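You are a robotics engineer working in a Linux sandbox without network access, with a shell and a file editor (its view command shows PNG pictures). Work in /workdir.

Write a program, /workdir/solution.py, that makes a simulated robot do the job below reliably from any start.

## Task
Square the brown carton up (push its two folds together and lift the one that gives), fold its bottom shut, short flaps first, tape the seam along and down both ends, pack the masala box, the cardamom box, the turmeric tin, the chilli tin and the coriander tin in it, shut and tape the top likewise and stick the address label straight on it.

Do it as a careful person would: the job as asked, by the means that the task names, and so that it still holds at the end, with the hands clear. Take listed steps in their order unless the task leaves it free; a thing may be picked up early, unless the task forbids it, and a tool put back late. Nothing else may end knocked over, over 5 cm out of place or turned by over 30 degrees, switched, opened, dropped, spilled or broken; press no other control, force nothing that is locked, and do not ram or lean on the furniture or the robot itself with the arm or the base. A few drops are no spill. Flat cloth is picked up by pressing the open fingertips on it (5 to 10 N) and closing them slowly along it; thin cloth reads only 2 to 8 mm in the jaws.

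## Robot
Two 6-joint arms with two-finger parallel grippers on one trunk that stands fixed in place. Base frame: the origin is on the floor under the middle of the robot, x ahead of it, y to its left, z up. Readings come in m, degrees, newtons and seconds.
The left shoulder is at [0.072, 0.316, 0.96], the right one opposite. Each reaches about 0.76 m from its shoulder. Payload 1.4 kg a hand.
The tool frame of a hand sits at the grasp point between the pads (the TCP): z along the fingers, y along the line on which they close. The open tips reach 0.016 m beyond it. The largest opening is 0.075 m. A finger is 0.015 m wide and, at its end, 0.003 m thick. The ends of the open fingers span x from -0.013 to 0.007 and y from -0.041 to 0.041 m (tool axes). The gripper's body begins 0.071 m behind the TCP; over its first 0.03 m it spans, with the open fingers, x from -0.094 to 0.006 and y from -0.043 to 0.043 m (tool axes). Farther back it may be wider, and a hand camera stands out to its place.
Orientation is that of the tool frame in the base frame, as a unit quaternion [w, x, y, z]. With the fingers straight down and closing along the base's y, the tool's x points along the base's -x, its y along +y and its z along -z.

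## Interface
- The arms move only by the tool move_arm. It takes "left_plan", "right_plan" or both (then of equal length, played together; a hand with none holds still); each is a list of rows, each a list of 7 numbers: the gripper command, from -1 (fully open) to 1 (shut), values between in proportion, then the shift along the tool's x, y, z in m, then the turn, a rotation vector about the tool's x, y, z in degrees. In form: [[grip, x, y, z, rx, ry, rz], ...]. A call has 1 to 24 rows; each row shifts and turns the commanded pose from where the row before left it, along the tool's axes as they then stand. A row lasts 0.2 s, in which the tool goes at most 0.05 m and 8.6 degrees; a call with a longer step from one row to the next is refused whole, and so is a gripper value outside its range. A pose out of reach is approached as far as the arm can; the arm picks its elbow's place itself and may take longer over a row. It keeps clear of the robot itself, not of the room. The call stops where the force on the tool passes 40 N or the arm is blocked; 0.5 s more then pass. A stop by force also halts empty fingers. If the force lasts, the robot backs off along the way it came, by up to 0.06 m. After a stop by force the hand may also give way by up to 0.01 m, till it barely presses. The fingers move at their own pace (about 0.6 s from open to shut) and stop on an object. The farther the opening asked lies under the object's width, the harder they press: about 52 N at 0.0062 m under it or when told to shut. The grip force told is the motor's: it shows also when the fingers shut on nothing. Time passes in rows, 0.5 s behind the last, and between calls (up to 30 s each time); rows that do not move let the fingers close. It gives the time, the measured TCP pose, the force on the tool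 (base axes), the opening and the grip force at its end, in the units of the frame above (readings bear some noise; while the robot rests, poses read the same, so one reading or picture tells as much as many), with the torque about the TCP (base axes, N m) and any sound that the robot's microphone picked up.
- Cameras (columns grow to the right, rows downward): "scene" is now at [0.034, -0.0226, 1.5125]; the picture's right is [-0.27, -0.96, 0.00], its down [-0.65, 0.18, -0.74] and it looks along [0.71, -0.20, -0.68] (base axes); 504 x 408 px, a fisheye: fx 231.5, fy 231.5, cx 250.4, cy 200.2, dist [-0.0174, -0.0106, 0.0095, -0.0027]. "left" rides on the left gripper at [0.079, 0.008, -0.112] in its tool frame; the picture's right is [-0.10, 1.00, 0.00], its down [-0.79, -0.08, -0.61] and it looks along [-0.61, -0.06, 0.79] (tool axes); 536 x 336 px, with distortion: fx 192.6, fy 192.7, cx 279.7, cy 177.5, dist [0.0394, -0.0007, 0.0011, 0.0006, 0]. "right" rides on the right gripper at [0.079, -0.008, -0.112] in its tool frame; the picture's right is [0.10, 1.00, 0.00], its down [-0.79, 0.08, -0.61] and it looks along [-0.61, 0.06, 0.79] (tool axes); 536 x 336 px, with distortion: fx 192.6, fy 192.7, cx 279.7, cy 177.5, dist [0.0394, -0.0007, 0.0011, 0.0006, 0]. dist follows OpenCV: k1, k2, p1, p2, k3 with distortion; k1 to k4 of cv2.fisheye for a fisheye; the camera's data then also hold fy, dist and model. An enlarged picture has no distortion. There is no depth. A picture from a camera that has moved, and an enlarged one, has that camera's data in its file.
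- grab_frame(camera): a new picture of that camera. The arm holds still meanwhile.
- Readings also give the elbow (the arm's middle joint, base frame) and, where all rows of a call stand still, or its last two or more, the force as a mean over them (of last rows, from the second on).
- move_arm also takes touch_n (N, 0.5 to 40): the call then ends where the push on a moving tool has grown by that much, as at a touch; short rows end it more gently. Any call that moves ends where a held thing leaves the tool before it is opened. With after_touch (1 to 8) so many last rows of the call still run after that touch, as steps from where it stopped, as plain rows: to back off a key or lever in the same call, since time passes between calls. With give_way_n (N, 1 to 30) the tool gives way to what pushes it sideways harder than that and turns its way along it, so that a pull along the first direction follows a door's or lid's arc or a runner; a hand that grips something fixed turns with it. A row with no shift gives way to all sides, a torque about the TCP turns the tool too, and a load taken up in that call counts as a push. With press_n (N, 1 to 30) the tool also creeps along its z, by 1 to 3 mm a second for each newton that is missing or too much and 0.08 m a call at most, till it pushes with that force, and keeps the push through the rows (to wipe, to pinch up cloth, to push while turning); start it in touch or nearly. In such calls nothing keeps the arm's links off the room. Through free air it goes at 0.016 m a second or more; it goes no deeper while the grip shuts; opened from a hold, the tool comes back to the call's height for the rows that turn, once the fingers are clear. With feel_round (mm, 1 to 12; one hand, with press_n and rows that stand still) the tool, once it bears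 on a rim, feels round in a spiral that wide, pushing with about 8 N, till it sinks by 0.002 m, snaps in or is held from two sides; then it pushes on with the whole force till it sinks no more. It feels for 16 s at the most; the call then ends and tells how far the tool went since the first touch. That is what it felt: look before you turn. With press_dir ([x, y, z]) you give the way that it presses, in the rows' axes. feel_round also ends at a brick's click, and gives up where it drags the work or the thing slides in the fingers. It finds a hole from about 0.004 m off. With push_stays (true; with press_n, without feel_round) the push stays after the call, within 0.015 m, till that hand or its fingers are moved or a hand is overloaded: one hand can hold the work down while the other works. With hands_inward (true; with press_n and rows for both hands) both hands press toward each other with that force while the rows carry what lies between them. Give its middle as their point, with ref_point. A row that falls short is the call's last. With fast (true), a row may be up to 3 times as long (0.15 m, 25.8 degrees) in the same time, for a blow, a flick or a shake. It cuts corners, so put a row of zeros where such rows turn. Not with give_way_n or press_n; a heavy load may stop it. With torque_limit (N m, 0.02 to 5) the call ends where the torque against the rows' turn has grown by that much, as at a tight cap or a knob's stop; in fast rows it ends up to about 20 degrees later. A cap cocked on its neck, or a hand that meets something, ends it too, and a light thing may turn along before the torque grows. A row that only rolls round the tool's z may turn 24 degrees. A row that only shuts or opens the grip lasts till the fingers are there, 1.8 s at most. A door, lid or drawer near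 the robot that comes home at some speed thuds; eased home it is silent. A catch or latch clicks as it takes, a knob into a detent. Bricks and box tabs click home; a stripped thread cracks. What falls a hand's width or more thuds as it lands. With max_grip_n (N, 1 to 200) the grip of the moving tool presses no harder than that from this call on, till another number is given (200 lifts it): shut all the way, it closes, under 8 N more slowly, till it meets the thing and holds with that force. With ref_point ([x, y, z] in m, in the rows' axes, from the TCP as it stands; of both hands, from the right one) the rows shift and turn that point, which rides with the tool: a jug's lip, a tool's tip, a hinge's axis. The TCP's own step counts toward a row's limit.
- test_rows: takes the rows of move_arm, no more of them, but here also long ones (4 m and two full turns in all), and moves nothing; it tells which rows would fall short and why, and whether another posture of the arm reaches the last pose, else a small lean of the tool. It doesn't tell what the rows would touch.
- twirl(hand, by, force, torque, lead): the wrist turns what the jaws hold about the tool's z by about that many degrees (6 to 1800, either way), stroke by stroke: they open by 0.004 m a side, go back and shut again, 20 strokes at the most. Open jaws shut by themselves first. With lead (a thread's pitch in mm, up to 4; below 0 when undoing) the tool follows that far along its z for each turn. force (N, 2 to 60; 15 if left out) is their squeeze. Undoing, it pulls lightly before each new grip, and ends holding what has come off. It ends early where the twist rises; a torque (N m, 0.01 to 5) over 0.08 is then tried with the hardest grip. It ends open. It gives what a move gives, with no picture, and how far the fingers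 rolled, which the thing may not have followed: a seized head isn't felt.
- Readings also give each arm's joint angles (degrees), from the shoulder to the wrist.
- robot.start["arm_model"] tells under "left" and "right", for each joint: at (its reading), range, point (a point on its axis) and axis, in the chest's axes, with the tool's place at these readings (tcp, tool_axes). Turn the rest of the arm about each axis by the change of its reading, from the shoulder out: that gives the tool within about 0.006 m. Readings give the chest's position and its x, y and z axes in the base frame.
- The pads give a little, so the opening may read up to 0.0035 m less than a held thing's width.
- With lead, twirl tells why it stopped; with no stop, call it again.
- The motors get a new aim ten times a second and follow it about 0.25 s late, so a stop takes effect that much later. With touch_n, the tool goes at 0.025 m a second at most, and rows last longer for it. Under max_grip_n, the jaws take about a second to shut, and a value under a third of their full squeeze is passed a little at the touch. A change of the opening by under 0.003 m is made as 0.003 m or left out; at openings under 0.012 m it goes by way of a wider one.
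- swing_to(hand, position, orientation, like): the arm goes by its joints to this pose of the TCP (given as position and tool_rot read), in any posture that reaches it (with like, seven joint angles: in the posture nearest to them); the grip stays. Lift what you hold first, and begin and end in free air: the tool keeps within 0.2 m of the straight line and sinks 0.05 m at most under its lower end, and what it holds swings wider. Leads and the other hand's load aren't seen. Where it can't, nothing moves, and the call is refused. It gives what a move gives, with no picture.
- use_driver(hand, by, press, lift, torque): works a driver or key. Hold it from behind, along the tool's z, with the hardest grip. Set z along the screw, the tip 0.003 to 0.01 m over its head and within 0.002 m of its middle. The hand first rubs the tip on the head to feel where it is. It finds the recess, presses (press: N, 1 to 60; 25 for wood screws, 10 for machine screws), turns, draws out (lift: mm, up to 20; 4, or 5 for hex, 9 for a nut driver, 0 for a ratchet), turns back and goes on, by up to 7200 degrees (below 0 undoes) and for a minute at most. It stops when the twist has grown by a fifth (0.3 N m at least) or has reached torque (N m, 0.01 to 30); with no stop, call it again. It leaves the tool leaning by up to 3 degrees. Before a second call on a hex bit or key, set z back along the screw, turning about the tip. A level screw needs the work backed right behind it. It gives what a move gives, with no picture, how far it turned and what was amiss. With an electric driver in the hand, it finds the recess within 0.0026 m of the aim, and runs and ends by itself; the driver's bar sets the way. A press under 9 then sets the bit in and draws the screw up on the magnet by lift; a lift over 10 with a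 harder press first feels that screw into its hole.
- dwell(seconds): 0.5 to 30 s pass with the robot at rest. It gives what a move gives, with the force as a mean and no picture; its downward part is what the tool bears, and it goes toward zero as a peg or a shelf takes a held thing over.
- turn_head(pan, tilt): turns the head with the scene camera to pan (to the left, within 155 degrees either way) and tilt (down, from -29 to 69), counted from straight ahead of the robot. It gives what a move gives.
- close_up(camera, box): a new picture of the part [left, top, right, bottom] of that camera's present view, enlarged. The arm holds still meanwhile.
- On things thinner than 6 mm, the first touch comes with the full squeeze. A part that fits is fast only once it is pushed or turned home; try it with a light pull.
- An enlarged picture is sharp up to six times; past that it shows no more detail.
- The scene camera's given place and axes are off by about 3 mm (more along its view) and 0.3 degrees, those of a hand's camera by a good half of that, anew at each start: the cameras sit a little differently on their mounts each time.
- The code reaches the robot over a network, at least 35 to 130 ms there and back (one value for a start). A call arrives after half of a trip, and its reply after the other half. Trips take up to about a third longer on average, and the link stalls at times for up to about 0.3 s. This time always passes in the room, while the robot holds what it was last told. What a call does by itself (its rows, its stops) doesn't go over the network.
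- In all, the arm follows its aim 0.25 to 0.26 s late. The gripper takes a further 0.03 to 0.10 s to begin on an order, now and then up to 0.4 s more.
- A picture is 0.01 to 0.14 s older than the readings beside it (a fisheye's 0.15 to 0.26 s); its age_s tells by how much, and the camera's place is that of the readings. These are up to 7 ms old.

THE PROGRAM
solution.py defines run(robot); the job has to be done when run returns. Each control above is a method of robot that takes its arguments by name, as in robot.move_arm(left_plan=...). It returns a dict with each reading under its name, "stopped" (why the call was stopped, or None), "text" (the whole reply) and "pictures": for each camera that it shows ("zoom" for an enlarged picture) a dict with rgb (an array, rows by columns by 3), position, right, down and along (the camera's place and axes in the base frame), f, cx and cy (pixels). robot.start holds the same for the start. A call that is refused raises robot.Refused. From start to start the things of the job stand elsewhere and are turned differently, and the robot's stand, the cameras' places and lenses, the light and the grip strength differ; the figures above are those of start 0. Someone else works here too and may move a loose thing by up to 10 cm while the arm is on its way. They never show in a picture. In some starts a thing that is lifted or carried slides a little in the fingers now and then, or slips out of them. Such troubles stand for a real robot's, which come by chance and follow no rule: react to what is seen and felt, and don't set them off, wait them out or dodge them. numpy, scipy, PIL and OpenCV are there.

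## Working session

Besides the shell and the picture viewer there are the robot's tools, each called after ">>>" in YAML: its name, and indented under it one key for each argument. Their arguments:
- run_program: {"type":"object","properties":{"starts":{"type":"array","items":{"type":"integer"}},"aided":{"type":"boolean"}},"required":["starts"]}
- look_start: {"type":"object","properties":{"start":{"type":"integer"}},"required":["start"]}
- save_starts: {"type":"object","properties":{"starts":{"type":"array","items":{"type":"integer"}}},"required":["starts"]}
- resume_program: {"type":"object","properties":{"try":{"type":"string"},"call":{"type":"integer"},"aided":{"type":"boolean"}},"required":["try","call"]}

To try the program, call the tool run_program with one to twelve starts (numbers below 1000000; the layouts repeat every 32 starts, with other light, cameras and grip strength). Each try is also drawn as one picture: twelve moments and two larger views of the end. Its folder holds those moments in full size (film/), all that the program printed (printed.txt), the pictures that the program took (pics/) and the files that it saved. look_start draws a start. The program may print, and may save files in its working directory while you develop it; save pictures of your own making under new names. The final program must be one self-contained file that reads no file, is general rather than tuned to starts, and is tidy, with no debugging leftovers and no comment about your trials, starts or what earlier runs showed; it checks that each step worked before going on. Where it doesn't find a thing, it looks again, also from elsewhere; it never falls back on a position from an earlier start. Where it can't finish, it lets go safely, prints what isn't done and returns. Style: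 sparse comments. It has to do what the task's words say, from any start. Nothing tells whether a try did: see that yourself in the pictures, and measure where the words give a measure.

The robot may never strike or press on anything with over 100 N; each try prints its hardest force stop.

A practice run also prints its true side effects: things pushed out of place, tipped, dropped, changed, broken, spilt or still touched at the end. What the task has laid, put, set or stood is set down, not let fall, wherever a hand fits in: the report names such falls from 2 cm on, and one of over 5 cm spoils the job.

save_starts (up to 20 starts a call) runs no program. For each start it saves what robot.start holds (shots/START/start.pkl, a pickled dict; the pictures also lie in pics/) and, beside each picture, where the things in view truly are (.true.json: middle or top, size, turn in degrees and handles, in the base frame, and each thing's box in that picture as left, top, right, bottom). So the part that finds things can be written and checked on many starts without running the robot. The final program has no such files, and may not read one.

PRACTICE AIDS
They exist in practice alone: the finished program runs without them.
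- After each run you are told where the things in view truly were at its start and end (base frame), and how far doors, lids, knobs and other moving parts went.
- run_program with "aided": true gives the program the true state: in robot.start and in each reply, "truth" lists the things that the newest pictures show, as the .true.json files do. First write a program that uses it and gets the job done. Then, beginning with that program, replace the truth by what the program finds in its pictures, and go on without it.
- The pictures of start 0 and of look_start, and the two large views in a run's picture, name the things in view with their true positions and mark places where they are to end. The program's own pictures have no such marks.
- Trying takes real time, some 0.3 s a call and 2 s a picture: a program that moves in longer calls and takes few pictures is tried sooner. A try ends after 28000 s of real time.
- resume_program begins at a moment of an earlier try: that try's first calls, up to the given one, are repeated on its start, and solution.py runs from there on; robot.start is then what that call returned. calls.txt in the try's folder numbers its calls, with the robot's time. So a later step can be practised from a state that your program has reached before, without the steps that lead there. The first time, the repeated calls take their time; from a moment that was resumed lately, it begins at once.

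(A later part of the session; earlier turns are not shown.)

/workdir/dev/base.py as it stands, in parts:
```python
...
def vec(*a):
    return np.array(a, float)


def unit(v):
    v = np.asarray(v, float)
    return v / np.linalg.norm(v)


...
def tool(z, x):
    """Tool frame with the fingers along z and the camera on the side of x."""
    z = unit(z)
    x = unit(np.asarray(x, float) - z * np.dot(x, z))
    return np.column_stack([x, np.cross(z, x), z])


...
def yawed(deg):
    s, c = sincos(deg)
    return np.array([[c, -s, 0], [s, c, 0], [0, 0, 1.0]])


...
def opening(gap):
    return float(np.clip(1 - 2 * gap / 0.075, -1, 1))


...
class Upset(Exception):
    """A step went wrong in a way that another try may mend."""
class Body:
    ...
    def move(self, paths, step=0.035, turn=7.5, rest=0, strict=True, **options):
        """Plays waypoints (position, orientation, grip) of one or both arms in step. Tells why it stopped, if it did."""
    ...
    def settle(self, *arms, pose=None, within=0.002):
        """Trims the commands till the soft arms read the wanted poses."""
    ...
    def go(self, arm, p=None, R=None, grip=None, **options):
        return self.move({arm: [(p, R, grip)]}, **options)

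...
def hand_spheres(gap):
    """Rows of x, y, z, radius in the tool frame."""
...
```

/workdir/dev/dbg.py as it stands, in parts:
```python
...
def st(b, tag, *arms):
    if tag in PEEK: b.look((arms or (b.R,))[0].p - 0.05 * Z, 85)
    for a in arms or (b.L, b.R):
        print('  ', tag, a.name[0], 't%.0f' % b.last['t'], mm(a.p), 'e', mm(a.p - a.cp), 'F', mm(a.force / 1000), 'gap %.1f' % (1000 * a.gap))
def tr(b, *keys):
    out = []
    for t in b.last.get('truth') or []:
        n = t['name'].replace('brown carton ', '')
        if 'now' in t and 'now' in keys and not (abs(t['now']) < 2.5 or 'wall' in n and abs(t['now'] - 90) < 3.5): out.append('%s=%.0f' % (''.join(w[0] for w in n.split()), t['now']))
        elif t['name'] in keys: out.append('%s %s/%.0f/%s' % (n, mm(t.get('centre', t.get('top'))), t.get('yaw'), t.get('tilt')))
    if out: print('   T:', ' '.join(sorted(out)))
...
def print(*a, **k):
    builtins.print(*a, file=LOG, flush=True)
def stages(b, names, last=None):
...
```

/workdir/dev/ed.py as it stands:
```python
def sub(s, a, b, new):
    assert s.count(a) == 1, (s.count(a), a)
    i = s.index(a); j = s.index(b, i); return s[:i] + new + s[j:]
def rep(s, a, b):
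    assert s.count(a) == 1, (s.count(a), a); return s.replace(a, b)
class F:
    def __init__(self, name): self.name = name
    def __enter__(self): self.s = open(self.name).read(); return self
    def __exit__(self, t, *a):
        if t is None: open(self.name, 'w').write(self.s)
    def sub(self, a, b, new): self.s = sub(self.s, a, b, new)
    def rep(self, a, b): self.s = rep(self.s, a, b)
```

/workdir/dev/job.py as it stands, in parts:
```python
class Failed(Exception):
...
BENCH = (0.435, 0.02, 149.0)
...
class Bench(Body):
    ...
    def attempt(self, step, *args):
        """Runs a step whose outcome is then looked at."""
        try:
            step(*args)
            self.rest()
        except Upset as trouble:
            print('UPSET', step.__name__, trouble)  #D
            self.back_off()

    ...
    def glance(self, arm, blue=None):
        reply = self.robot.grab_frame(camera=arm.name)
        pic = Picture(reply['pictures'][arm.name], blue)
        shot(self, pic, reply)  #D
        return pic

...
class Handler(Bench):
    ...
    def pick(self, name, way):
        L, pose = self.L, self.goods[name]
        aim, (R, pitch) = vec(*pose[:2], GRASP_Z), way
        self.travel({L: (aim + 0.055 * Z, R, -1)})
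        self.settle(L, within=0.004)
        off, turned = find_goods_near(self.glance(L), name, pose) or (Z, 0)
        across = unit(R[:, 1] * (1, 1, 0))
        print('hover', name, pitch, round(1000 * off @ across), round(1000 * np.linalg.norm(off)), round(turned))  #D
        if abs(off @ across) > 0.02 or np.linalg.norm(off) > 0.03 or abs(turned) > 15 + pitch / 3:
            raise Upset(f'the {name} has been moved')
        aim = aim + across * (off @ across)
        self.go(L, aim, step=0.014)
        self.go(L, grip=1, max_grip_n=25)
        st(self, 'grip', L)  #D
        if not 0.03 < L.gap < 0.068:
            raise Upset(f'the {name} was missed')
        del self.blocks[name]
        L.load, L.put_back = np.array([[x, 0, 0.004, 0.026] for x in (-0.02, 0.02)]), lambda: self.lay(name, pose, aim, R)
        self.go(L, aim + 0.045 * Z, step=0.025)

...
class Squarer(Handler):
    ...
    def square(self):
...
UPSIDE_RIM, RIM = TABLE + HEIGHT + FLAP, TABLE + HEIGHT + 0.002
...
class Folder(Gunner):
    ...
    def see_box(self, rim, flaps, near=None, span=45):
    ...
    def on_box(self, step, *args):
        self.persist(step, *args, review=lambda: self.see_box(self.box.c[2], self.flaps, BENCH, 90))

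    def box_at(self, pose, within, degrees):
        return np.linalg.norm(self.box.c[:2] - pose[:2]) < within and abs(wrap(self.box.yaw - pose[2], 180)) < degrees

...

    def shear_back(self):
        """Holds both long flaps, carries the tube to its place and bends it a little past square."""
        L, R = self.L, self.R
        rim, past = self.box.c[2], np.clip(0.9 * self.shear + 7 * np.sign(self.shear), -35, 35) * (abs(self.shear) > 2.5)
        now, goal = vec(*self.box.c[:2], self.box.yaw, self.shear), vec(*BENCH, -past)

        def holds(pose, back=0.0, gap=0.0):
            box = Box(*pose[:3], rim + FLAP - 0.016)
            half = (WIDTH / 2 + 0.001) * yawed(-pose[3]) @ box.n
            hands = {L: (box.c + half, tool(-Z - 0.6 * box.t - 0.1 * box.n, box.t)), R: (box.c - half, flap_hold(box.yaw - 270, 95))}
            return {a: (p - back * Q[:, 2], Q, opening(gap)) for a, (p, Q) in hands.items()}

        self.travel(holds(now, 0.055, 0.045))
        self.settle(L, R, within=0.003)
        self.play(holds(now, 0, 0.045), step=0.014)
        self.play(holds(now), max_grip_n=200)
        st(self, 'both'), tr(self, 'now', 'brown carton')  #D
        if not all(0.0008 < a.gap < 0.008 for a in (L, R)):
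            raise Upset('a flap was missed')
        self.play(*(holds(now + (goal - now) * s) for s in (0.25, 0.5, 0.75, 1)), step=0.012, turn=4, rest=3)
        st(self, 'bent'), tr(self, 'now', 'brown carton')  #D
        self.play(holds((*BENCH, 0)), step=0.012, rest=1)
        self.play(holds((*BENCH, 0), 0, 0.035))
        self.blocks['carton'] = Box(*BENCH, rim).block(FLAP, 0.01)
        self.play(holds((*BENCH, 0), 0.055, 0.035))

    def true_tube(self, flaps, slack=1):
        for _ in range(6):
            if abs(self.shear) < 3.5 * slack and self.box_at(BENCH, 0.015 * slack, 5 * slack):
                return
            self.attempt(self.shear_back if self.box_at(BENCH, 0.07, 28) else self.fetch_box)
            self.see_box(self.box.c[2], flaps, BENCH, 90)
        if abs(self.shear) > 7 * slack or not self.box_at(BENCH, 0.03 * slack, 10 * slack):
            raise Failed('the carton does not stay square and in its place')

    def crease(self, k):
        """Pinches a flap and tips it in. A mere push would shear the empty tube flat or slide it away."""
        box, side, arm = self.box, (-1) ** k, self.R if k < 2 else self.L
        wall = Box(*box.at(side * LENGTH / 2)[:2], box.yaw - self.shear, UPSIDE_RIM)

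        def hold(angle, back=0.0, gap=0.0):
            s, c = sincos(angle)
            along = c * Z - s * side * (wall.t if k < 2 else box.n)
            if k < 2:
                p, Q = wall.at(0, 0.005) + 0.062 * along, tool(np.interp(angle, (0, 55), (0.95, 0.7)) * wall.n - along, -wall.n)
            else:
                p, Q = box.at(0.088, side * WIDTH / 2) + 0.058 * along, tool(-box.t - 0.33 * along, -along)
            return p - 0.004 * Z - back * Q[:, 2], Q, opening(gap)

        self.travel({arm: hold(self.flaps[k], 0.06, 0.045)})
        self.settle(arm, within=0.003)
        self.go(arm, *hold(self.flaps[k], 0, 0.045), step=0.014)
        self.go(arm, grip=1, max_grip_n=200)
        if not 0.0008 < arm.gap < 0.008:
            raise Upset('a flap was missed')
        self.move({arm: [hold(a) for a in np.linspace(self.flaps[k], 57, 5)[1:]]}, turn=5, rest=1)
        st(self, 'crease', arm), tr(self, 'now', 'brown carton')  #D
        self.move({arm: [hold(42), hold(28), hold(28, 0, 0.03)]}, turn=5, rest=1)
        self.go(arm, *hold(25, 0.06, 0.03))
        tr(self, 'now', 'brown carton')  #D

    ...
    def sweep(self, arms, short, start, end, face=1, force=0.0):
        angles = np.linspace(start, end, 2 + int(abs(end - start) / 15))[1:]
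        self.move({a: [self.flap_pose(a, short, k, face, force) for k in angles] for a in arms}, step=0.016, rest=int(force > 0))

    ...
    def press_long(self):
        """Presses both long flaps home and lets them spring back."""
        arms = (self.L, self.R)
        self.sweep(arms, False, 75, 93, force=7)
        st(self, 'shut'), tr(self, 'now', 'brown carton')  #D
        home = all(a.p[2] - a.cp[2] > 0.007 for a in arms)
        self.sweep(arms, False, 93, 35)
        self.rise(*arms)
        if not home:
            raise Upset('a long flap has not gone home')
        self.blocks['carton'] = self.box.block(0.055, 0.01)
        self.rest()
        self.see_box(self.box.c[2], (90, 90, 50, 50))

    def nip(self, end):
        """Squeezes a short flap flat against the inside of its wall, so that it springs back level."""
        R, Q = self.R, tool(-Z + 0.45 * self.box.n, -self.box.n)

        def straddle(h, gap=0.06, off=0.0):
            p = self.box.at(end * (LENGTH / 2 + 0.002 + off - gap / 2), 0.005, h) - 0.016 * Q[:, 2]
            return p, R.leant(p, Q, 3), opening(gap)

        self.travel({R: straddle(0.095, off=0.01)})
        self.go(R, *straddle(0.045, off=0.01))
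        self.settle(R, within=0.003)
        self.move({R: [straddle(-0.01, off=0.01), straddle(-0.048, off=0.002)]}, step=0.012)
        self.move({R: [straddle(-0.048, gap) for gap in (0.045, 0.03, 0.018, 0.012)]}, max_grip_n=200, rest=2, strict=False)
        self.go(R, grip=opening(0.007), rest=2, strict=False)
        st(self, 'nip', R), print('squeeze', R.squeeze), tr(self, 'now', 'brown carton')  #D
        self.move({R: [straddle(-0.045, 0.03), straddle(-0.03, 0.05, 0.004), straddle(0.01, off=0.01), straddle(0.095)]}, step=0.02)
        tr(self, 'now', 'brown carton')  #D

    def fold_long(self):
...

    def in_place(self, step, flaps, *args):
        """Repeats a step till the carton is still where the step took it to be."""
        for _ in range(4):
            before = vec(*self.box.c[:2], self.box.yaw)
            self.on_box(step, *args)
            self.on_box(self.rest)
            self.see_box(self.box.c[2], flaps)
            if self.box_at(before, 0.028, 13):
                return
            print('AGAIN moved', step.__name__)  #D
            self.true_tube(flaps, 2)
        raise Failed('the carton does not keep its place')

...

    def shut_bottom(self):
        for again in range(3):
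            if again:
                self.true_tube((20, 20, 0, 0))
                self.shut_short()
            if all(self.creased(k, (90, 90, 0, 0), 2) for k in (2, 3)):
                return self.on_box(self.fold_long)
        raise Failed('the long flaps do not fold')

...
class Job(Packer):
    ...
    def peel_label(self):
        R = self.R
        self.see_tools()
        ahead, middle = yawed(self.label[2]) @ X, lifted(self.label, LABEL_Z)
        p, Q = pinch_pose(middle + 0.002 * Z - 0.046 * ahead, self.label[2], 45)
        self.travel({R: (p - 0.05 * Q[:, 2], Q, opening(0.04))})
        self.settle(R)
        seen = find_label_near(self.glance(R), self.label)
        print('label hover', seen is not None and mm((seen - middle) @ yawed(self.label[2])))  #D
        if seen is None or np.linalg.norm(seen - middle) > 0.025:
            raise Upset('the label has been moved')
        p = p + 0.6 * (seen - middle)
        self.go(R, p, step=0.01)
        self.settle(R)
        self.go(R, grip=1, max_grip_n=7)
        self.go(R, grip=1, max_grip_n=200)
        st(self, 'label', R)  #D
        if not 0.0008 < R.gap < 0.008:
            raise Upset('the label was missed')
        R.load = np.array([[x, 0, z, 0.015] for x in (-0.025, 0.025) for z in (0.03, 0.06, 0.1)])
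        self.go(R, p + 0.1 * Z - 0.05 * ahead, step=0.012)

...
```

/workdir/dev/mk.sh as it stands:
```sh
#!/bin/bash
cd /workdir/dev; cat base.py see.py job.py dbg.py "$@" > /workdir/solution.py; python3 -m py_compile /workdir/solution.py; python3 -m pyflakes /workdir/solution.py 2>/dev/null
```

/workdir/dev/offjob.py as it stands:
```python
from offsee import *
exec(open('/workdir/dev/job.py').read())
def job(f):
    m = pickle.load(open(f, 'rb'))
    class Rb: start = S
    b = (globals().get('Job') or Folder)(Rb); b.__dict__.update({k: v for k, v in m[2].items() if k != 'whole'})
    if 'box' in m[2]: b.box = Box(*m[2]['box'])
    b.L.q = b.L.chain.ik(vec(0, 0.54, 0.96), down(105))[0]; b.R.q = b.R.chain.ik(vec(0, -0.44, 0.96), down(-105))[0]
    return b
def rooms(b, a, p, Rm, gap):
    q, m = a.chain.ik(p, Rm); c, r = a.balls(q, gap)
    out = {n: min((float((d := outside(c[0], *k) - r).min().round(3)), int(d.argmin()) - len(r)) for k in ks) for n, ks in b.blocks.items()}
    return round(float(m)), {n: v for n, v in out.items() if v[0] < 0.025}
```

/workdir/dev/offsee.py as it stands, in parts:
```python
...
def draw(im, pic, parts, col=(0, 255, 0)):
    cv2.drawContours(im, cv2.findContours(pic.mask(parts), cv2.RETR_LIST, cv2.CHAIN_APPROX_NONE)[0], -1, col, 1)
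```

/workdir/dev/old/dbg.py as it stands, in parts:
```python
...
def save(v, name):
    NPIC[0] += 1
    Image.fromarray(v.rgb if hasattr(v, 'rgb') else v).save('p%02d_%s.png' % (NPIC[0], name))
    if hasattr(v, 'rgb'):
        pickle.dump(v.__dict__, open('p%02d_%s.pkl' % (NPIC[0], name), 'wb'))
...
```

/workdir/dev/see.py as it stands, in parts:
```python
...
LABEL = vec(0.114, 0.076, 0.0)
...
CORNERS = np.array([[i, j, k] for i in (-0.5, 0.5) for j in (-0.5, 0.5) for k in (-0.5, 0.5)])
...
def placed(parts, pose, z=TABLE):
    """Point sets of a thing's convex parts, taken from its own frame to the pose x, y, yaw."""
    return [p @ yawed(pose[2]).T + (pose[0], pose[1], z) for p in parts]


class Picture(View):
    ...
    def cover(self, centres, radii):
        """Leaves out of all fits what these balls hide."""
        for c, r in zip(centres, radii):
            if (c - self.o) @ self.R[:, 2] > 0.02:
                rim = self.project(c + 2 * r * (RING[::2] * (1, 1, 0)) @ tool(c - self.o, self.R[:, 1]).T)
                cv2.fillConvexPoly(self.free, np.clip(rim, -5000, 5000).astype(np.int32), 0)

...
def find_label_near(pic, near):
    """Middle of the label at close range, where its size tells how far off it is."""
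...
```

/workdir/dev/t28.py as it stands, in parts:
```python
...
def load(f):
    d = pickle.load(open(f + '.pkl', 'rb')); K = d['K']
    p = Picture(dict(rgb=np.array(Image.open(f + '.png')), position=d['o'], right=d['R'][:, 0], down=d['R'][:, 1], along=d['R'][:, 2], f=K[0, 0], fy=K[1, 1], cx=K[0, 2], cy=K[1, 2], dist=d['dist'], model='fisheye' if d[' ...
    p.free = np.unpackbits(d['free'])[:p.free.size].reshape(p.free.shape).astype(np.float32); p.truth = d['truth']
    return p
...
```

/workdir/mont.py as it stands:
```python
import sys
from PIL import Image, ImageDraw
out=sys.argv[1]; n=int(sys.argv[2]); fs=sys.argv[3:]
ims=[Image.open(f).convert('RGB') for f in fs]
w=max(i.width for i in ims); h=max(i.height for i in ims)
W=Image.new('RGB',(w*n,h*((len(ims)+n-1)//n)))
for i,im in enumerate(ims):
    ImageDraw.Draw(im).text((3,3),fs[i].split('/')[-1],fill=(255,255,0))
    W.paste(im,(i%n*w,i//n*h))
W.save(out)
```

View /tmp/m.png

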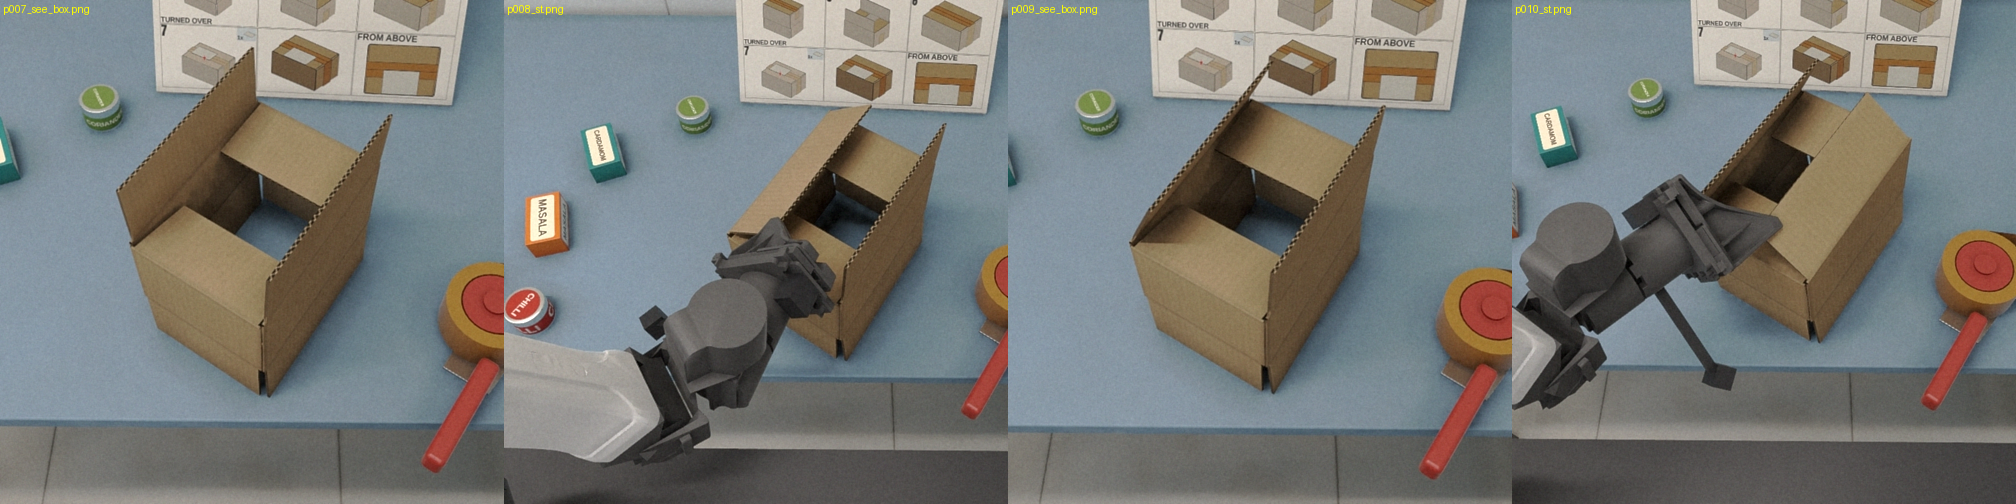

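```bash
cd /workdir; ./lg1 098 100 "== stand_tube" 64 | grep -v "^ both\|^ bent" | cut -c1-110; ./lg1 098 100 "== spread_flaps" 24 | cut -c1-140;  for s in 100 103; do ./lg1 098 $s "== turn_box" 9; done; ./lg1 096 99 "== turn_box" 6
```

```text
== stand_tube @109 t=232 cpu=13
 crease r t248 403,33,948 e 10,2,1 F -4,-1,0 gap 2.6
 T: bbf=-4 bc 502,64,866/151/90 bw=96 lw=84 rbf=53 rw=84
 T: bbf=-4 bc 494,71,866/151/90 bw=99 lw=81 rbf=24 rw=81
seen box 447,10 151,10,21,2,0,-4 err 0,-1 0.1 90
 crease r t277 508,3,951 e 2,10,4 F -2,-1,3 gap 2.6
 T: bbf=-4 bc 505,91,866/141/89 bw=95 fbf=-4 lbf=55 lw=85 rbf=24 rw=85
 T: bbf=-4 bc 509,77,866/142/90 bw=94 lbf=25 lw=86 rbf=24 rw=86
seen box 459,19 142,4,21,28,-1,-5 err 1,-1 0.4 90
 T: bbf=-2 bc 507,71,867/144/90 bw=97 fbf=-6 lbf=25 lw=83 rbf=24 rw=83
 T: bbf=-2 bc 462,85,867/151/90 bw=83 fbf=-5 lbf=25 lw=97 rbf=24 rw=97
seen box 431,22 150,6,20,28,0,-5 err 2,1 0.0 90
 T: bc 473,79,867/152/90 bw=98 fbf=-6 lbf=25 lw=82 rbf=24 rw=82
 T: bc 460,85,866/152/90 bw=83 fbf=-6 lbf=25 lw=97 rbf=24 rw=97
seen box 436,17 151,6,20,28,0,-4 err 1,0 0.0 90
 T: bbf=-3 bc 479,76,867/153/90 bw=99 fbf=-6 lbf=25 lw=81 rbf=24 rw=81
 T: bbf=-3 bc 461,88,867/152/90 bw=83 fbf=-5 lbf=25 lw=97 rbf=24 rw=97
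seen box 433,23 150,6,21,28,0,-4 err 1,0 -0.2 90
 T: bbf=-3 bc 476,79,867/152/90 bw=98 fbf=-6 lbf=25 lw=82 rbf=24 rw=82
 T: bbf=-3 bc 460,84,867/151/90 bw=82 fbf=-6 lbf=25 lw=98 rbf=24 rw=98
seen box 433,17 151,4,21,28,0,-4 err 1,0 -0.2 90
 T: bbf=-3 bc 473,75,866/152/90 bw=96 fbf=-5 lbf=25 lw=84 rbf=24 rw=84
 T: bbf=-3 bc 463,84,866/152/90 bw=84 fbf=-6 lbf=25 lw=96 rbf=24 rw=96
seen box 435,18 150,6,21,28,-1,-2 err 0,-1 -0.1 90
 T: bbf=-3 bc 478,76,866/152/90 bw=98 fbf=-6 lbf=25 lw=82 rbf=24 rw=82
 T: bbf=-3 bc 463,84,868/152/90 bw=83 fbf=-6 lbf=25 lw=97 rbf=24 rw=97
seen box 430,26 149,6,21,28,-1,-4 err 0,-1 -0.2 90
== crease_flaps @227 t=542 cpu=42
 T: bbf=-7 bc 471,95,866/147/90 lbf=112 rbf=105
short [([ 0.059, -0.012, -0.023]), ([-0.06 , -0.008, -0.019])]
 T: bbf=-7 bc 472,94,866/147/90 lbf=58 rbf=54
 nip r t585 521,-30,895 e 1,0,11 F 1,1,19 gap 8.6
 T: bbf=-7 bc 463,95,872/150/90 lbf=172
 T: bbf=-6 bc 469,91,866/151/90 lbf=116 rbf=53
 nip r t598 344,75,898 e 5,-4,14 F 0,-3,22 gap 10.7
 T: bbf=-6 bc 478,56,870/139/90 rbf=172
 T: bbf=-6 bc 482,67,866/138/90 lbf=96 rbf=96
seen box 427,10 138,0,90,90,-4,-4 err -4,0 0.5 90
== spread_flaps @450 t=1032 cpu=69
slot masala box -57,-33 1000
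hover masala box 20 -4 12 -5
 grip l t1042 527,411,770 e 4,2,1 F 0,0,2 gap 47.3
held 10,-13 8,-12,-12
 put l t1055 481,-42,785 e 1,-1,5 F 0,0,1 gap 47.3
 inside masala box -6,4,0 2 0
seen box 428,7 152,0,-38,-68,-31,-35 err 2,0 0.3 90
slot cardamom box -57,33 8
hover cardamom box 20 -6 14 -7
 [t=1074.1] STOP stopped in row 4 (left hand): the force on the tool passed its limit at 51 N 
UPSET pack_one stopped in row 4 (left hand): the force on the tool passed its limit at 51 N 
seen box 428,7 152,0,-38,-68,-31,-35 err 2,0 0.3 90
AGAIN the cardamom box is not in the carton
slot cardamom box -57,33 9
hover cardamom box 20 -11 19 -9
 grip l t1089 289,594,768 e 4,2,0 F -1,0,1 gap 48.4
held 14,-6 14,-9,-13
 put l t1104 509,11,785 e -1,0,3 F 0,-1,2 gap 48.1
 inside cardamom box -2,2,0 1 0
seen box 431,12 153,0,-38,-65,-31,-35 err 3,1 0.8 90
slot turmeric tin 74,-33 66
hover turmeric tin 4 -5 9 0
 grip l t1126 332,408,767 e 4,-1,-1 F -2,0,2 gap 52.5
== turn_box @789 t=1706 cpu=94
label hover 5,0,-9
 label r t1722 354,-431,836 e 5,0,12 F -15,-1,14 gap 0.3
UPSET peel_label () the label was missed
label hover 7,-3,-11
 label r t1745 348,-430,821 e -3,2,-1 F -11,0,8 gap 6.5
== take_label @818 t=1748 cpu=95
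held label [-0.005 0.001 1.181 14.425 35. ] 0.8886516847804873
 T: address label 469,-21,903/-69/44
== turn_box @596 t=1218 cpu=66
label hover -6,-7,0
 label r t1232 353,-435,843 e 8,1,15 F -11,-1,11 gap 0.0
UPSET peel_label () the label was missed
label hover -5,-7,1
 label r t1252 348,-434,830 e 0,-1,1 F -15,-3,12 gap 6.0
== take_label @622 t=1255 cpu=67
held label [-0.01 -0.004 0.169 16.262 35. ] 0.8169489398361898
 T: address label 477,-18,889/-56/47
== turn_box @656 t=1332 cpu=59
label hover 6,-1,-2
 label r t1347 443,-411,836 e 5,1,9 F -11,-1,11 gap 2.9
== take_label @668 t=1350 cpu=60
held label [-0.003 -0.001 0. 14.95 35. ] 0.844831215670614
 T: address label 457,12,901/-69/45
```

```bash
cd /workdir; grep -B1 "^   label r" runs/*/log.txt | grep -v "^--" | sed 's/runs.//; s/.log.txt//' | paste - - | awk '{$4=""; print}' | cut -c1-150; ls runs/098_start103/*peel* runs/098_start100/*peel*; python3 - <<'EOF'
import json,glob
for s in (0,):
    for f in glob.glob('/workdir/shots/0/*scene*.true.json')+glob.glob('/workdir/shots/0/pics/*scene*.true.json'):
        d=json.load(open(f)); 
        for t in (d if isinstance(d,list) else d.get('things',[])):
            if 'label' in t['name'] or 'feeder' in t['name']: print(t)
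EOF
python3 mont.py /tmp/m.png 2 runs/098_start103/*peel*.png runs/098_start100/*peel*.png
```

```text
084_start56-== turn_box @570  cpu=6 084_start56: label r t1211 220,-552,837 e 3,1,9 F -7,-5,9 gap 2.6
096_start99-label hover 6,-1,-2  label r t1347 443,-411,836 e 5,1,9 F -11,-1,11 gap 2.9
098_start100-label hover 5,0,-9  label r t1722 354,-431,836 e 5,0,12 F -15,-1,14 gap 0.3
098_start100-label hover 7,-3,-11  label r t1745 348,-430,821 e -3,2,-1 F -11,0,8 gap 6.5
098_start103-label hover -6,-7,0  label r t1232 353,-435,843 e 8,1,15 F -11,-1,11 gap 0.0
098_start103-label hover -5,-7,1  label r t1252 348,-434,830 e 0,-1,1 F -15,-3,12 gap 6.0
runs/098_start100/p091_peel_label.pkl
runs/098_start100/p091_peel_label.png
runs/098_start100/p093_peel_label.pkl
runs/098_start100/p093_peel_label.png
runs/098_start103/p074_peel_label.pkl
runs/098_start103/p074_peel_label.png
runs/098_start103/p076_peel_label.pkl
runs/098_start103/p076_peel_label.png
{'name': 'address label', 'centre': [0.406, -0.443, 0.815], 'size': [0.076, 0.114, 0.0], 'yaw': -112.0, 'tilt': 0, 'foot_top_z': [0.814, 0.816], 'box': [320, 239, 346, 267]}
{'name': 'label feeder', 'centre': [0.43, -0.453, 0.777], 'size': [0.12, 0.118, 0.075], 'yaw': -112.0, 'tilt': 0, 'foot_top_z': [0.74, 0.815], 'box': [311, 232, 349, 269]}
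```

View /tmp/m.png

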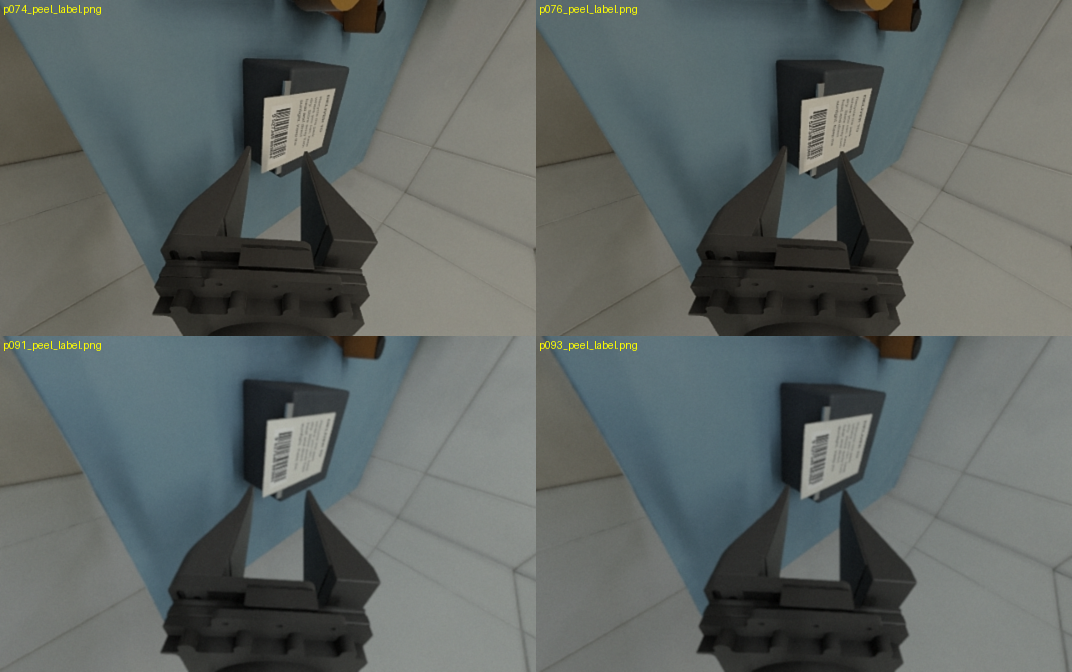

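```bash
cd /workdir/dev; python3 - <<'EOF'
from ed import *
with F('job.py') as f:
    f.rep('''        self.go(R, p, step=0.01)
        self.settle(R)
        self.go(R, grip=1, max_grip_n=7)
''', '''        st(self, 'hover', R)  #D
        self.go(R, p, step=0.01)
        st(self, 'near', R)  #D
        self.settle(R)
        st(self, 'settled', R), self.glance(R)  #D
        self.go(R, grip=1, max_grip_n=7)
        st(self, 'soft', R), self.glance(R)  #D
''')
    f.rep('''    def shear_back(self):
        """Holds both long flaps, carries the tube to its place and bends it a little past square."""
        L, R = self.L, self.R
        rim, past = self.box.c[2], np.clip(0.9 * self.shear + 7 * np.sign(self.shear), -35, 35) * (abs(self.shear) > 2.5)
''', '''    def shear_back(self, beyond):
        """Holds both long flaps, carries the tube to its place and bends it a little past square."""
        L, R = self.L, self.R
        rim, past = self.box.c[2], np.clip(0.9 * self.shear + beyond * np.sign(self.shear), -35, 35) * (abs(self.shear) > 2.5)
''')
    f.rep('''        for _ in range(6):
            if abs(self.shear) < 3.5 * slack and self.box_at(BENCH, 0.015 * slack, 5 * slack):
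                return
            self.attempt(self.shear_back if self.box_at(BENCH, 0.07, 28) else self.fetch_box)
            self.see_box(self.box.c[2], flaps, BENCH, 90)
''', '''        beyond = 9
        for _ in range(6):
            if abs(shear := self.shear) < 3.5 * slack and self.box_at(BENCH, 0.015 * slack, 5 * slack):
                return
            self.attempt(partial(self.shear_back, beyond) if self.box_at(BENCH, 0.07, 28) else self.fetch_box)
            self.see_box(self.box.c[2], flaps, BENCH, 90)
            beyond = beyond + 6 if shear * self.shear > 9 else 9
''')
    f.rep("print('UPSET', step.__name__, trouble)", "print('UPSET', getattr(step, 'func', step).__name__, trouble)")
    f.rep("R, Q = self.R, tool(-Z + 0.45 * self.box.n, -self.box.n)", "R, Q = self.R, tool(-Z + 0.35 * self.box.n, -self.box.n)")
    f.rep("- gap / 2), 0.005, h)", "- gap / 2), -0.005, h)")
    f.rep("straddle(-0.048, off=0.002)", "straddle(-0.042, off=0.002)")
    f.rep("straddle(-0.048, gap) for", "straddle(-0.042, gap) for")
    f.rep('''        self.go(R, grip=opening(0.007), rest=2, strict=False)
''', '''        self.go(R, grip=opening(0.005), rest=2, strict=False)
        doubled = R.gap > 0.0062
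''')
    f.rep('''straddle(-0.045, 0.03), straddle(-0.03, 0.05, 0.004), straddle(0.01, off=0.01), straddle(0.095)]}, step=0.02)
        tr(self, 'now', 'brown carton')  #D
''', '''straddle(-0.04, 0.03), straddle(-0.03, 0.05, 0.004), straddle(0.01, off=0.01), straddle(0.095)]}, step=0.02)
        tr(self, 'now', 'brown carton')  #D
        if not doubled:
            raise Upset('a short flap was missed')
''')
    f.sub('''    def in_place(self, step''', '''    def shut_bottom(self):''', '''    def tuck_short(self, flaps):
        """Folds the short flaps in. If a finger misses, the other one shoves the carton."""
        for _ in range(4):
            before = vec(*self.box.c[:2], self.box.yaw)
            self.attempt(self.fold_short)
            self.see_box(self.box.c[2], flaps)
            if self.box_at(before, 0.02, 10):
                return
            print('AGAIN moved')  #D
            self.true_tube(flaps, 2)
        raise Failed('the short flaps do not fold')

    def shut_short(self):
        """The short flaps have to lie level, or they jam the long ones."""
        self.tuck_short((50, 50, 0, 0))
        for end in (-1, 1):
            self.on_box(self.nip, end)
            self.on_box(self.rest)
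            self.see_box(UPSIDE_RIM, (90, 90, 0, 0))
        self.true_tube((90, 90, 0, 0))

''')
    f.rep("self.sweep(arms, False, 75, 93, force=7)", "self.sweep(arms, False, 75, 93, force=10)")
    f.rep('''        self.move({arm: [hold(42), hold(28), hold(28, 0, 0.03)]}, turn=5, rest=1)
        self.go(arm, *hold(25, 0.06, 0.03))
''', '''        self.move({arm: [hold(42), hold(30)]}, turn=5)
        tr(self, 'now', 'brown carton')  #D
        self.go(arm, *hold(28, 0, 0.035))
        tr(self, 'now', 'brown carton')  #D
        self.go(arm, *hold(25, 0.06, 0.035))
''')
    f.rep('''        self.go(L, aim, step=0.014)
        self.go(L, grip=1, max_grip_n=25)''', '''        self.go(L, aim, step=0.014, touch_n=24)
        self.go(L, grip=1, max_grip_n=25)''')
EOF
cat > e2.py <<'EOF'
def run(robot):
    stages(Job(robot), ['survey', 'take_label'])
PEEK = ['label']
EOF
./mk.sh e2.py
```

```text
(no output)
```

>>> run_program:
  starts: [100,103]
  aided: true

```text
start 100: the program ran to its end; ended at 102 s after 77 calls; force stops 0; side effects: none; picture: runs/103_start100/film.png
truly, at the start (base frame, m): brown carton middle [0.415, 0.075, 0.742], turned -90.0 degrees; masala box middle [0.519, 0.409, 0.758], turned 13.0 degrees; brown carton inside top [0.37, 0.075, 0.818], turned -90.0 degrees; cardamom box middle [0.475, 0.239, 0.758], turned 13.0 degrees; turmeric tin middle [0.418, 0.329, 0.76], turned 102.0 degrees; chilli tin middle [0.416, 0.47, 0.76], turned 54.0 degrees; coriander tin middle [0.642, 0.329, 0.76], turned -43.0 degrees; address label middle [0.405, -0.43, 0.815], turned -90.0 degrees; label feeder middle [0.431, -0.43, 0.777], turned -90.0 degrees; red tape gun middle [0.438, -0.281, 0.769], turned 2.0 degrees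; brown carton right bottom flap middle [0.33, -0.11, 0.744], turned to -0.0 degrees (shut 90.0, open 0.0); brown carton right wall middle [0.415, -0.11, 0.744], turned to 2.0 degrees (shut 90.0, open 0.0); brown carton back bottom flap middle [0.326, -0.075, 0.751], turned to 0.0 degrees (shut 90.0, open 0.0); brown carton back wall middle [0.415, -0.075, 0.751], turned to 178.0 degrees (shut 90.0, open 0.0); brown carton back top flap middle [0.504, -0.075, 0.751], turned to 0.0 degrees (shut 90.0, open 0.0)
truly, at the end (base frame, m): brown carton middle [0.415, 0.075, 0.742], turned -90.0 degrees; masala box middle [0.519, 0.409, 0.758], turned 13.0 degrees; brown carton inside top [0.37, 0.075, 0.818], turned -90.0 degrees; cardamom box middle [0.475, 0.239, 0.758], turned 13.0 degrees; turmeric tin middle [0.418, 0.329, 0.76], turned 102.0 degrees; chilli tin middle [0.416, 0.47, 0.76], turned 54.0 degrees; coriander tin middle [0.642, 0.329, 0.76], turned -43.0 degrees; address label middle [0.415, -0.429, 0.815], turned -89.0 degrees
truly, parts that move: brown carton right bottom flap turns from 90 (shut) to 0 (open) degrees: -0 at the start, -0 to -0 on the way, -0 at the end; brown carton right wall turns from 90 (shut) to 0 (open) degrees: 2 at the start, 2 to 2 on the way, 2 at the end; brown carton back bottom flap turns from 90 (shut) to 0 (open) degrees: 0 at the start, 0 to 0 on the way, 0 at the end; brown carton back wall turns from 90 (shut) to 0 (open) degrees: 178 at the start, 178 to 178 on the way, 178 at the end; brown carton back top flap turns from 90 (shut) to 0 (open) degrees: 0 at the start, 0 to 0 on the way, 0 at the end
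FAILED take_label the label was missed

start 103: the program ran to its end; ended at 32 s after 24 calls; force stops 0; side effects: spice label is still touched; picture: runs/103_start103/film.png
truly, at the start (base frame, m): brown carton middle [0.415, 0.075, 0.742], turned -90.0 degrees; masala box middle [0.546, 0.409, 0.758], turned -145.0 degrees; brown carton inside top [0.37, 0.075, 0.818], turned -90.0 degrees; cardamom box middle [0.598, 0.136, 0.758], turned -42.0 degrees; turmeric tin middle [0.441, 0.463, 0.76], turned 123.0 degrees; chilli tin middle [0.305, 0.339, 0.76], turned 51.0 degrees; coriander tin middle [0.448, 0.237, 0.76], turned -94.0 degrees; address label middle [0.405, -0.43, 0.815], turned -90.0 degrees; brown carton back bottom flap middle [0.326, -0.075, 0.751], turned to 0.0 degrees (shut 90.0, open 0.0); brown carton front bottom flap middle [0.326, 0.075, 0.742], turned to 0.0 degrees (shut 90.0, open 0.0); brown carton back wall middle [0.415, -0.075, 0.751], turned to 178.0 degrees (shut 90.0, open 0.0); brown carton left bottom flap middle [0.33, 0.11, 0.748], turned to 0.0 degrees (shut 90.0, open 0.0); brown carton left wall middle [0.415, 0.11, 0.748], turned to 2.0 degrees (shut 90.0, open 0.0); brown carton back top flap middle [0.504, -0.075, 0.751], turned to 0.0 degrees (shut 90.0, open 0.0); brown carton front top flap middle [0.504, 0.075, 0.742], turned to 0.0 degrees (shut 90.0, open 0.0); brown carton left top flap middle [0.5, 0.11, 0.748], turned to 0.0 degrees (shut 90.0, open 0.0)
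truly, at the end (base frame, m): brown carton middle [0.415, 0.075, 0.742], turned -90.0 degrees; masala box middle [0.546, 0.409, 0.758], turned -145.0 degrees; brown carton inside top [0.37, 0.075, 0.818], turned -90.0 degrees; cardamom box middle [0.598, 0.136, 0.758], turned -42.0 degrees; turmeric tin middle [0.441, 0.463, 0.76], turned 123.0 degrees; chilli tin middle [0.305, 0.339, 0.76], turned 51.0 degrees; coriander tin middle [0.448, 0.237, 0.76], turned -94.0 degrees; address label middle [0.341, -0.432, 0.875], turned -91.0 degrees; label feeder middle [0.431, -0.43, 0.777], turned -90.0 degrees; red tape gun middle [0.438, -0.281, 0.769], turned 2.0 degrees; brown carton back bottom flap middle [0.326, -0.075, 0.751], turned to 0.0 degrees (shut 90.0, open 0.0); brown carton back wall middle [0.415, -0.075, 0.751], turned to 178.0 degrees (shut 90.0, open 0.0); brown carton back top flap middle [0.504, -0.075, 0.751], turned to 0.0 degrees (shut 90.0, open 0.0)
truly, parts that move: brown carton back bottom flap turns from 90 (shut) to 0 (open) degrees: 0 at the start, 0 to 0 on the way, 0 at the end; brown carton front bottom flap turns from 90 (shut) to 0 (open) degrees: 0 at the start, 0 to 0 on the way, 0 at the end; brown carton back wall turns from 90 (shut) to 0 (open) degrees: 178 at the start, 178 to 178 on the way, 178 at the end; brown carton left bottom flap turns from 90 (shut) to 0 (open) degrees: 0 at the start, 0 to 0 on the way, 0 at the end; brown carton left wall turns from 90 (shut) to 0 (open) degrees: 2 at the start, 2 to 2 on the way, 2 at the end; brown carton back top flap turns from 90 (shut) to 0 (open) degrees: 0 at the start, 0 to 0 on the way, 0 at the end; brown carton front top flap turns from 90 (shut) to 0 (open) degrees: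 0 at the start, 0 to 0 on the way, 0 at the end; brown carton left top flap turns from 90 (shut) to 0 (open) degrees: 0 at the start, 0 to 0 on the way, 0 at the end
```

```bash
cd /workdir; for s in 100 103; do ./lg1 103 $s "== survey" 30; done; python3 mont.py /tmp/m.png 3 $(ls runs/103_start103/p*peel*.png | head -3) $(ls runs/103_start103/p*_st.png | head -1)  $(ls runs/103_start100/p*peel*.png | sed -n 2,3p)
```

```text
== survey @8 t=13 cpu=2
label hover 5,-1,-10
 hover r t20 312,-432,864 e 1,-1,0 F 1,-2,0 gap 40.0
 near r t22 348,-427,822 e -3,5,0 F -2,1,2 gap 40.0
 settled r t24 350,-434,822 e 0,-1,0 F 1,-2,-2 gap 40.0
 soft r t28 353,-433,827 e 3,-1,5 F -2,-1,1 gap 3.1
 label r t29 359,-433,836 e 8,-1,14 F -13,-1,14 gap 0.3
UPSET peel_label () the label was missed
label hover 7,0,-11
 hover r t42 319,-430,865 e 1,2,1 F 0,-1,-2 gap 40.3
 near r t44 353,-426,821 e -4,6,-1 F -1,1,1 gap 40.3
 settled r t48 357,-431,821 e 0,0,0 F 0,-1,-4 gap 40.3
 soft r t51 356,-430,823 e -1,1,1 F -2,-1,1 gap 5.7
 label r t52 363,-430,836 e 6,1,14 F -16,-3,14 gap 0.0
UPSET peel_label () the label was missed
label hover 8,-2,-13
 hover r t66 322,-429,864 e 0,1,1 F 0,0,-1 gap 40.3
 near r t68 357,-424,820 e -5,6,-1 F -1,2,1 gap 40.3
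 settled r t70 362,-431,820 e 0,0,-1 F 2,-2,-1 gap 40.3
 soft r t73 369,-433,833 e 7,-2,12 F -2,-1,1 gap 0.3
 label r t74 369,-432,832 e 7,-1,12 F -13,-2,14 gap 0.5
UPSET peel_label () the label was missed
label hover 8,-4,-12
 hover r t87 323,-430,864 e 1,0,0 F 0,0,-1 gap 40.3
 near r t89 361,-428,822 e -1,3,1 F -2,1,2 gap 40.3
 settled r t91 363,-433,821 e 1,-1,0 F 1,-1,0 gap 40.3
 soft r t94 363,-432,821 e 0,0,0 F 0,-1,-1 gap 9.9
 label r t95 370,-432,832 e 7,0,11 F -10,-1,11 gap 0.5
UPSET peel_label () the label was missed
FAILED take_label the label was missed
== survey @9 t=14 cpu=2
label hover -7,-8,1
 hover r t21 314,-434,864 e 1,-2,1 F 0,0,-1 gap 40.0
 near r t23 342,-434,829 e -2,2,1 F -2,0,1 gap 40.0
 settled r t24 345,-437,828 e 1,-1,0 F 1,-2,0 gap 40.0
 soft r t27 344,-438,828 e 0,-2,-1 F -1,0,0 gap 9.1
 label r t28 350,-437,838 e 6,-1,9 F -11,-2,10 gap 2.3
== take_label @24 t=32 cpu=2
```

View /tmp/m.png

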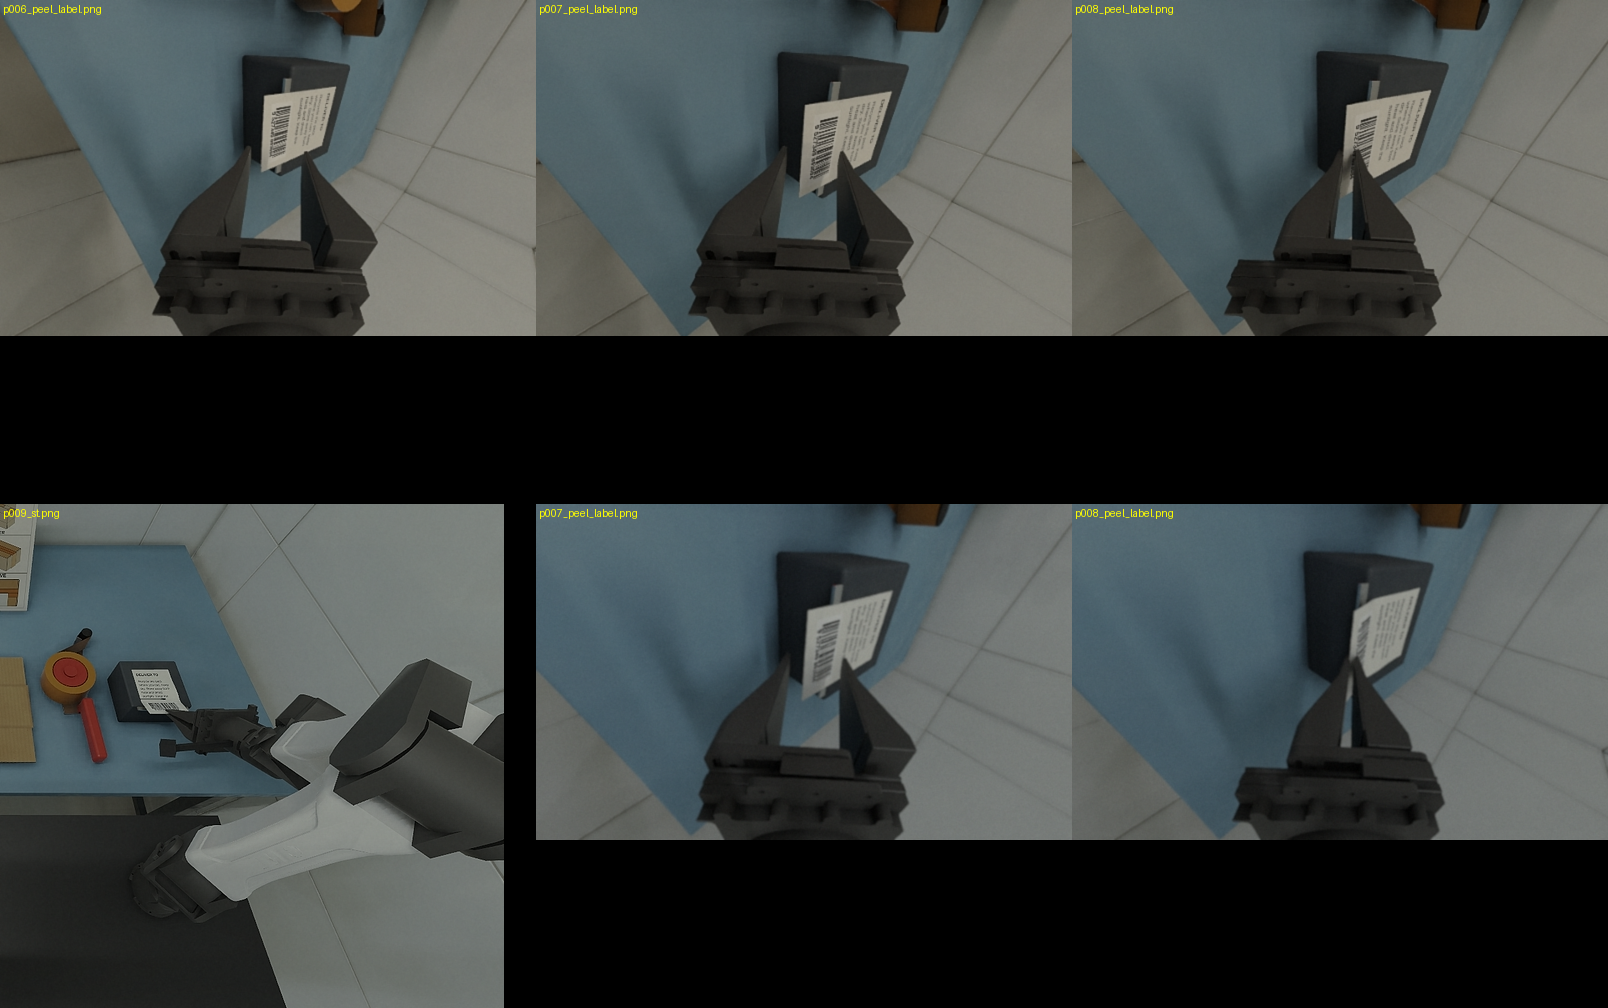

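```bash
cd /workdir/dev; cat > t55.py <<'EOF'
from t28 import *
import sys
b = job('/workdir/runs/098_start101/mark_183_crease_flaps.pkl'); ims = []
for f in sys.argv[1:]:
    pic = load(f[:-4]); d = pickle.load(open(f[:-4] + '.pkl', 'rb'))
    if d['gap'][1] < 0.03: continue
    t = [t for t in pic.truth if t['name'] == 'address label'][0]; near = vec(*t['centre'][:2], t['yaw'] + 90)
    b.R.q, b.R.gap = d['q'][1], d['gap'][1]
    Rt = pic.R @ np.linalg.inv(np.column_stack([unit([0.10, 1, 0]), unit([-0.79, 0.08, -0.61]), unit([-0.61, 0.06, 0.79])])); p = pic.o - Rt @ (0.079, -0.008, -0.112)
    pic.cover(p + hand_spheres(b.R.gap)[:, :3] @ Rt.T, hand_spheres(b.R.gap)[:, 3] + 0.001)
    seen = find_label_near(pic, near)
    if seen is None: print(f[14:], None); continue
    edge = seen - 0.057 * yawed(near[2]) @ X
    tip = p + 0.016 * Rt[:, 2]
    print(f[14:], 'tip-edge (ahead, left, up)', ((tip - edge) * 1000).round(1), 'seen-true', ((seen - t['centre']) * 1000).round(1))
    im = pic.rgb.copy(); draw(im, pic, placed([CORNERS * LABEL], vec(*seen[:2], near[2]), seen[2])); ims.append(cv2.resize(im[60:220, 220:380], None, fx=2.5, fy=2.5))
Image.fromarray(np.hstack(ims[:4])).save('/tmp/m.png')
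EOF
python3 t55.py /workdir/runs/103_start103/*peel*.png /workdir/runs/103_start100/*peel*.png
```

```text
103_start103/p006_peel_label.png tip-edge (ahead, left, up) [-16.7   5.7  38.8] seen-true [-5.6 -8.9 -0.5]
103_start103/p007_peel_label.png tip-edge (ahead, left, up) [14.7 -1.9  1. ] seen-true [-5.9 -4.5  1.9]
103_start100/p006_peel_label.png tip-edge (ahead, left, up) [-28.1   1.3  47.5] seen-true [ 4.3 -2.6 -9.8]
103_start100/p007_peel_label.png tip-edge (ahead, left, up) [ 7.3 -0.6  4.7] seen-true [ 6.7 -2.1 -9. ]
103_start100/p011_peel_label.png tip-edge (ahead, left, up) [-33.3   3.3  52.9] seen-true [ 10.3  -2.4 -14.3]
103_start100/p012_peel_label.png tip-edge (ahead, left, up) [6.3 1.8 6.1] seen-true [  9.5  -2.1 -10.8]
103_start100/p016_peel_label.png tip-edge (ahead, left, up) [-30.5   3.9  50.9] seen-true [  7.6  -1.9 -12.4]
103_start100/p017_peel_label.png tip-edge (ahead, left, up) [7.8 1.3 3.7] seen-true [ 8.5 -1.4 -9.8]
103_start100/p021_peel_label.png tip-edge (ahead, left, up) [-30.7   3.5  50.5] seen-true [  8.4  -3.5 -12.1]
103_start100/p022_peel_label.png tip-edge (ahead, left, up) [ 9.9 -0.4  4.1] seen-true [ 7.9 -1.6 -9.4]
```

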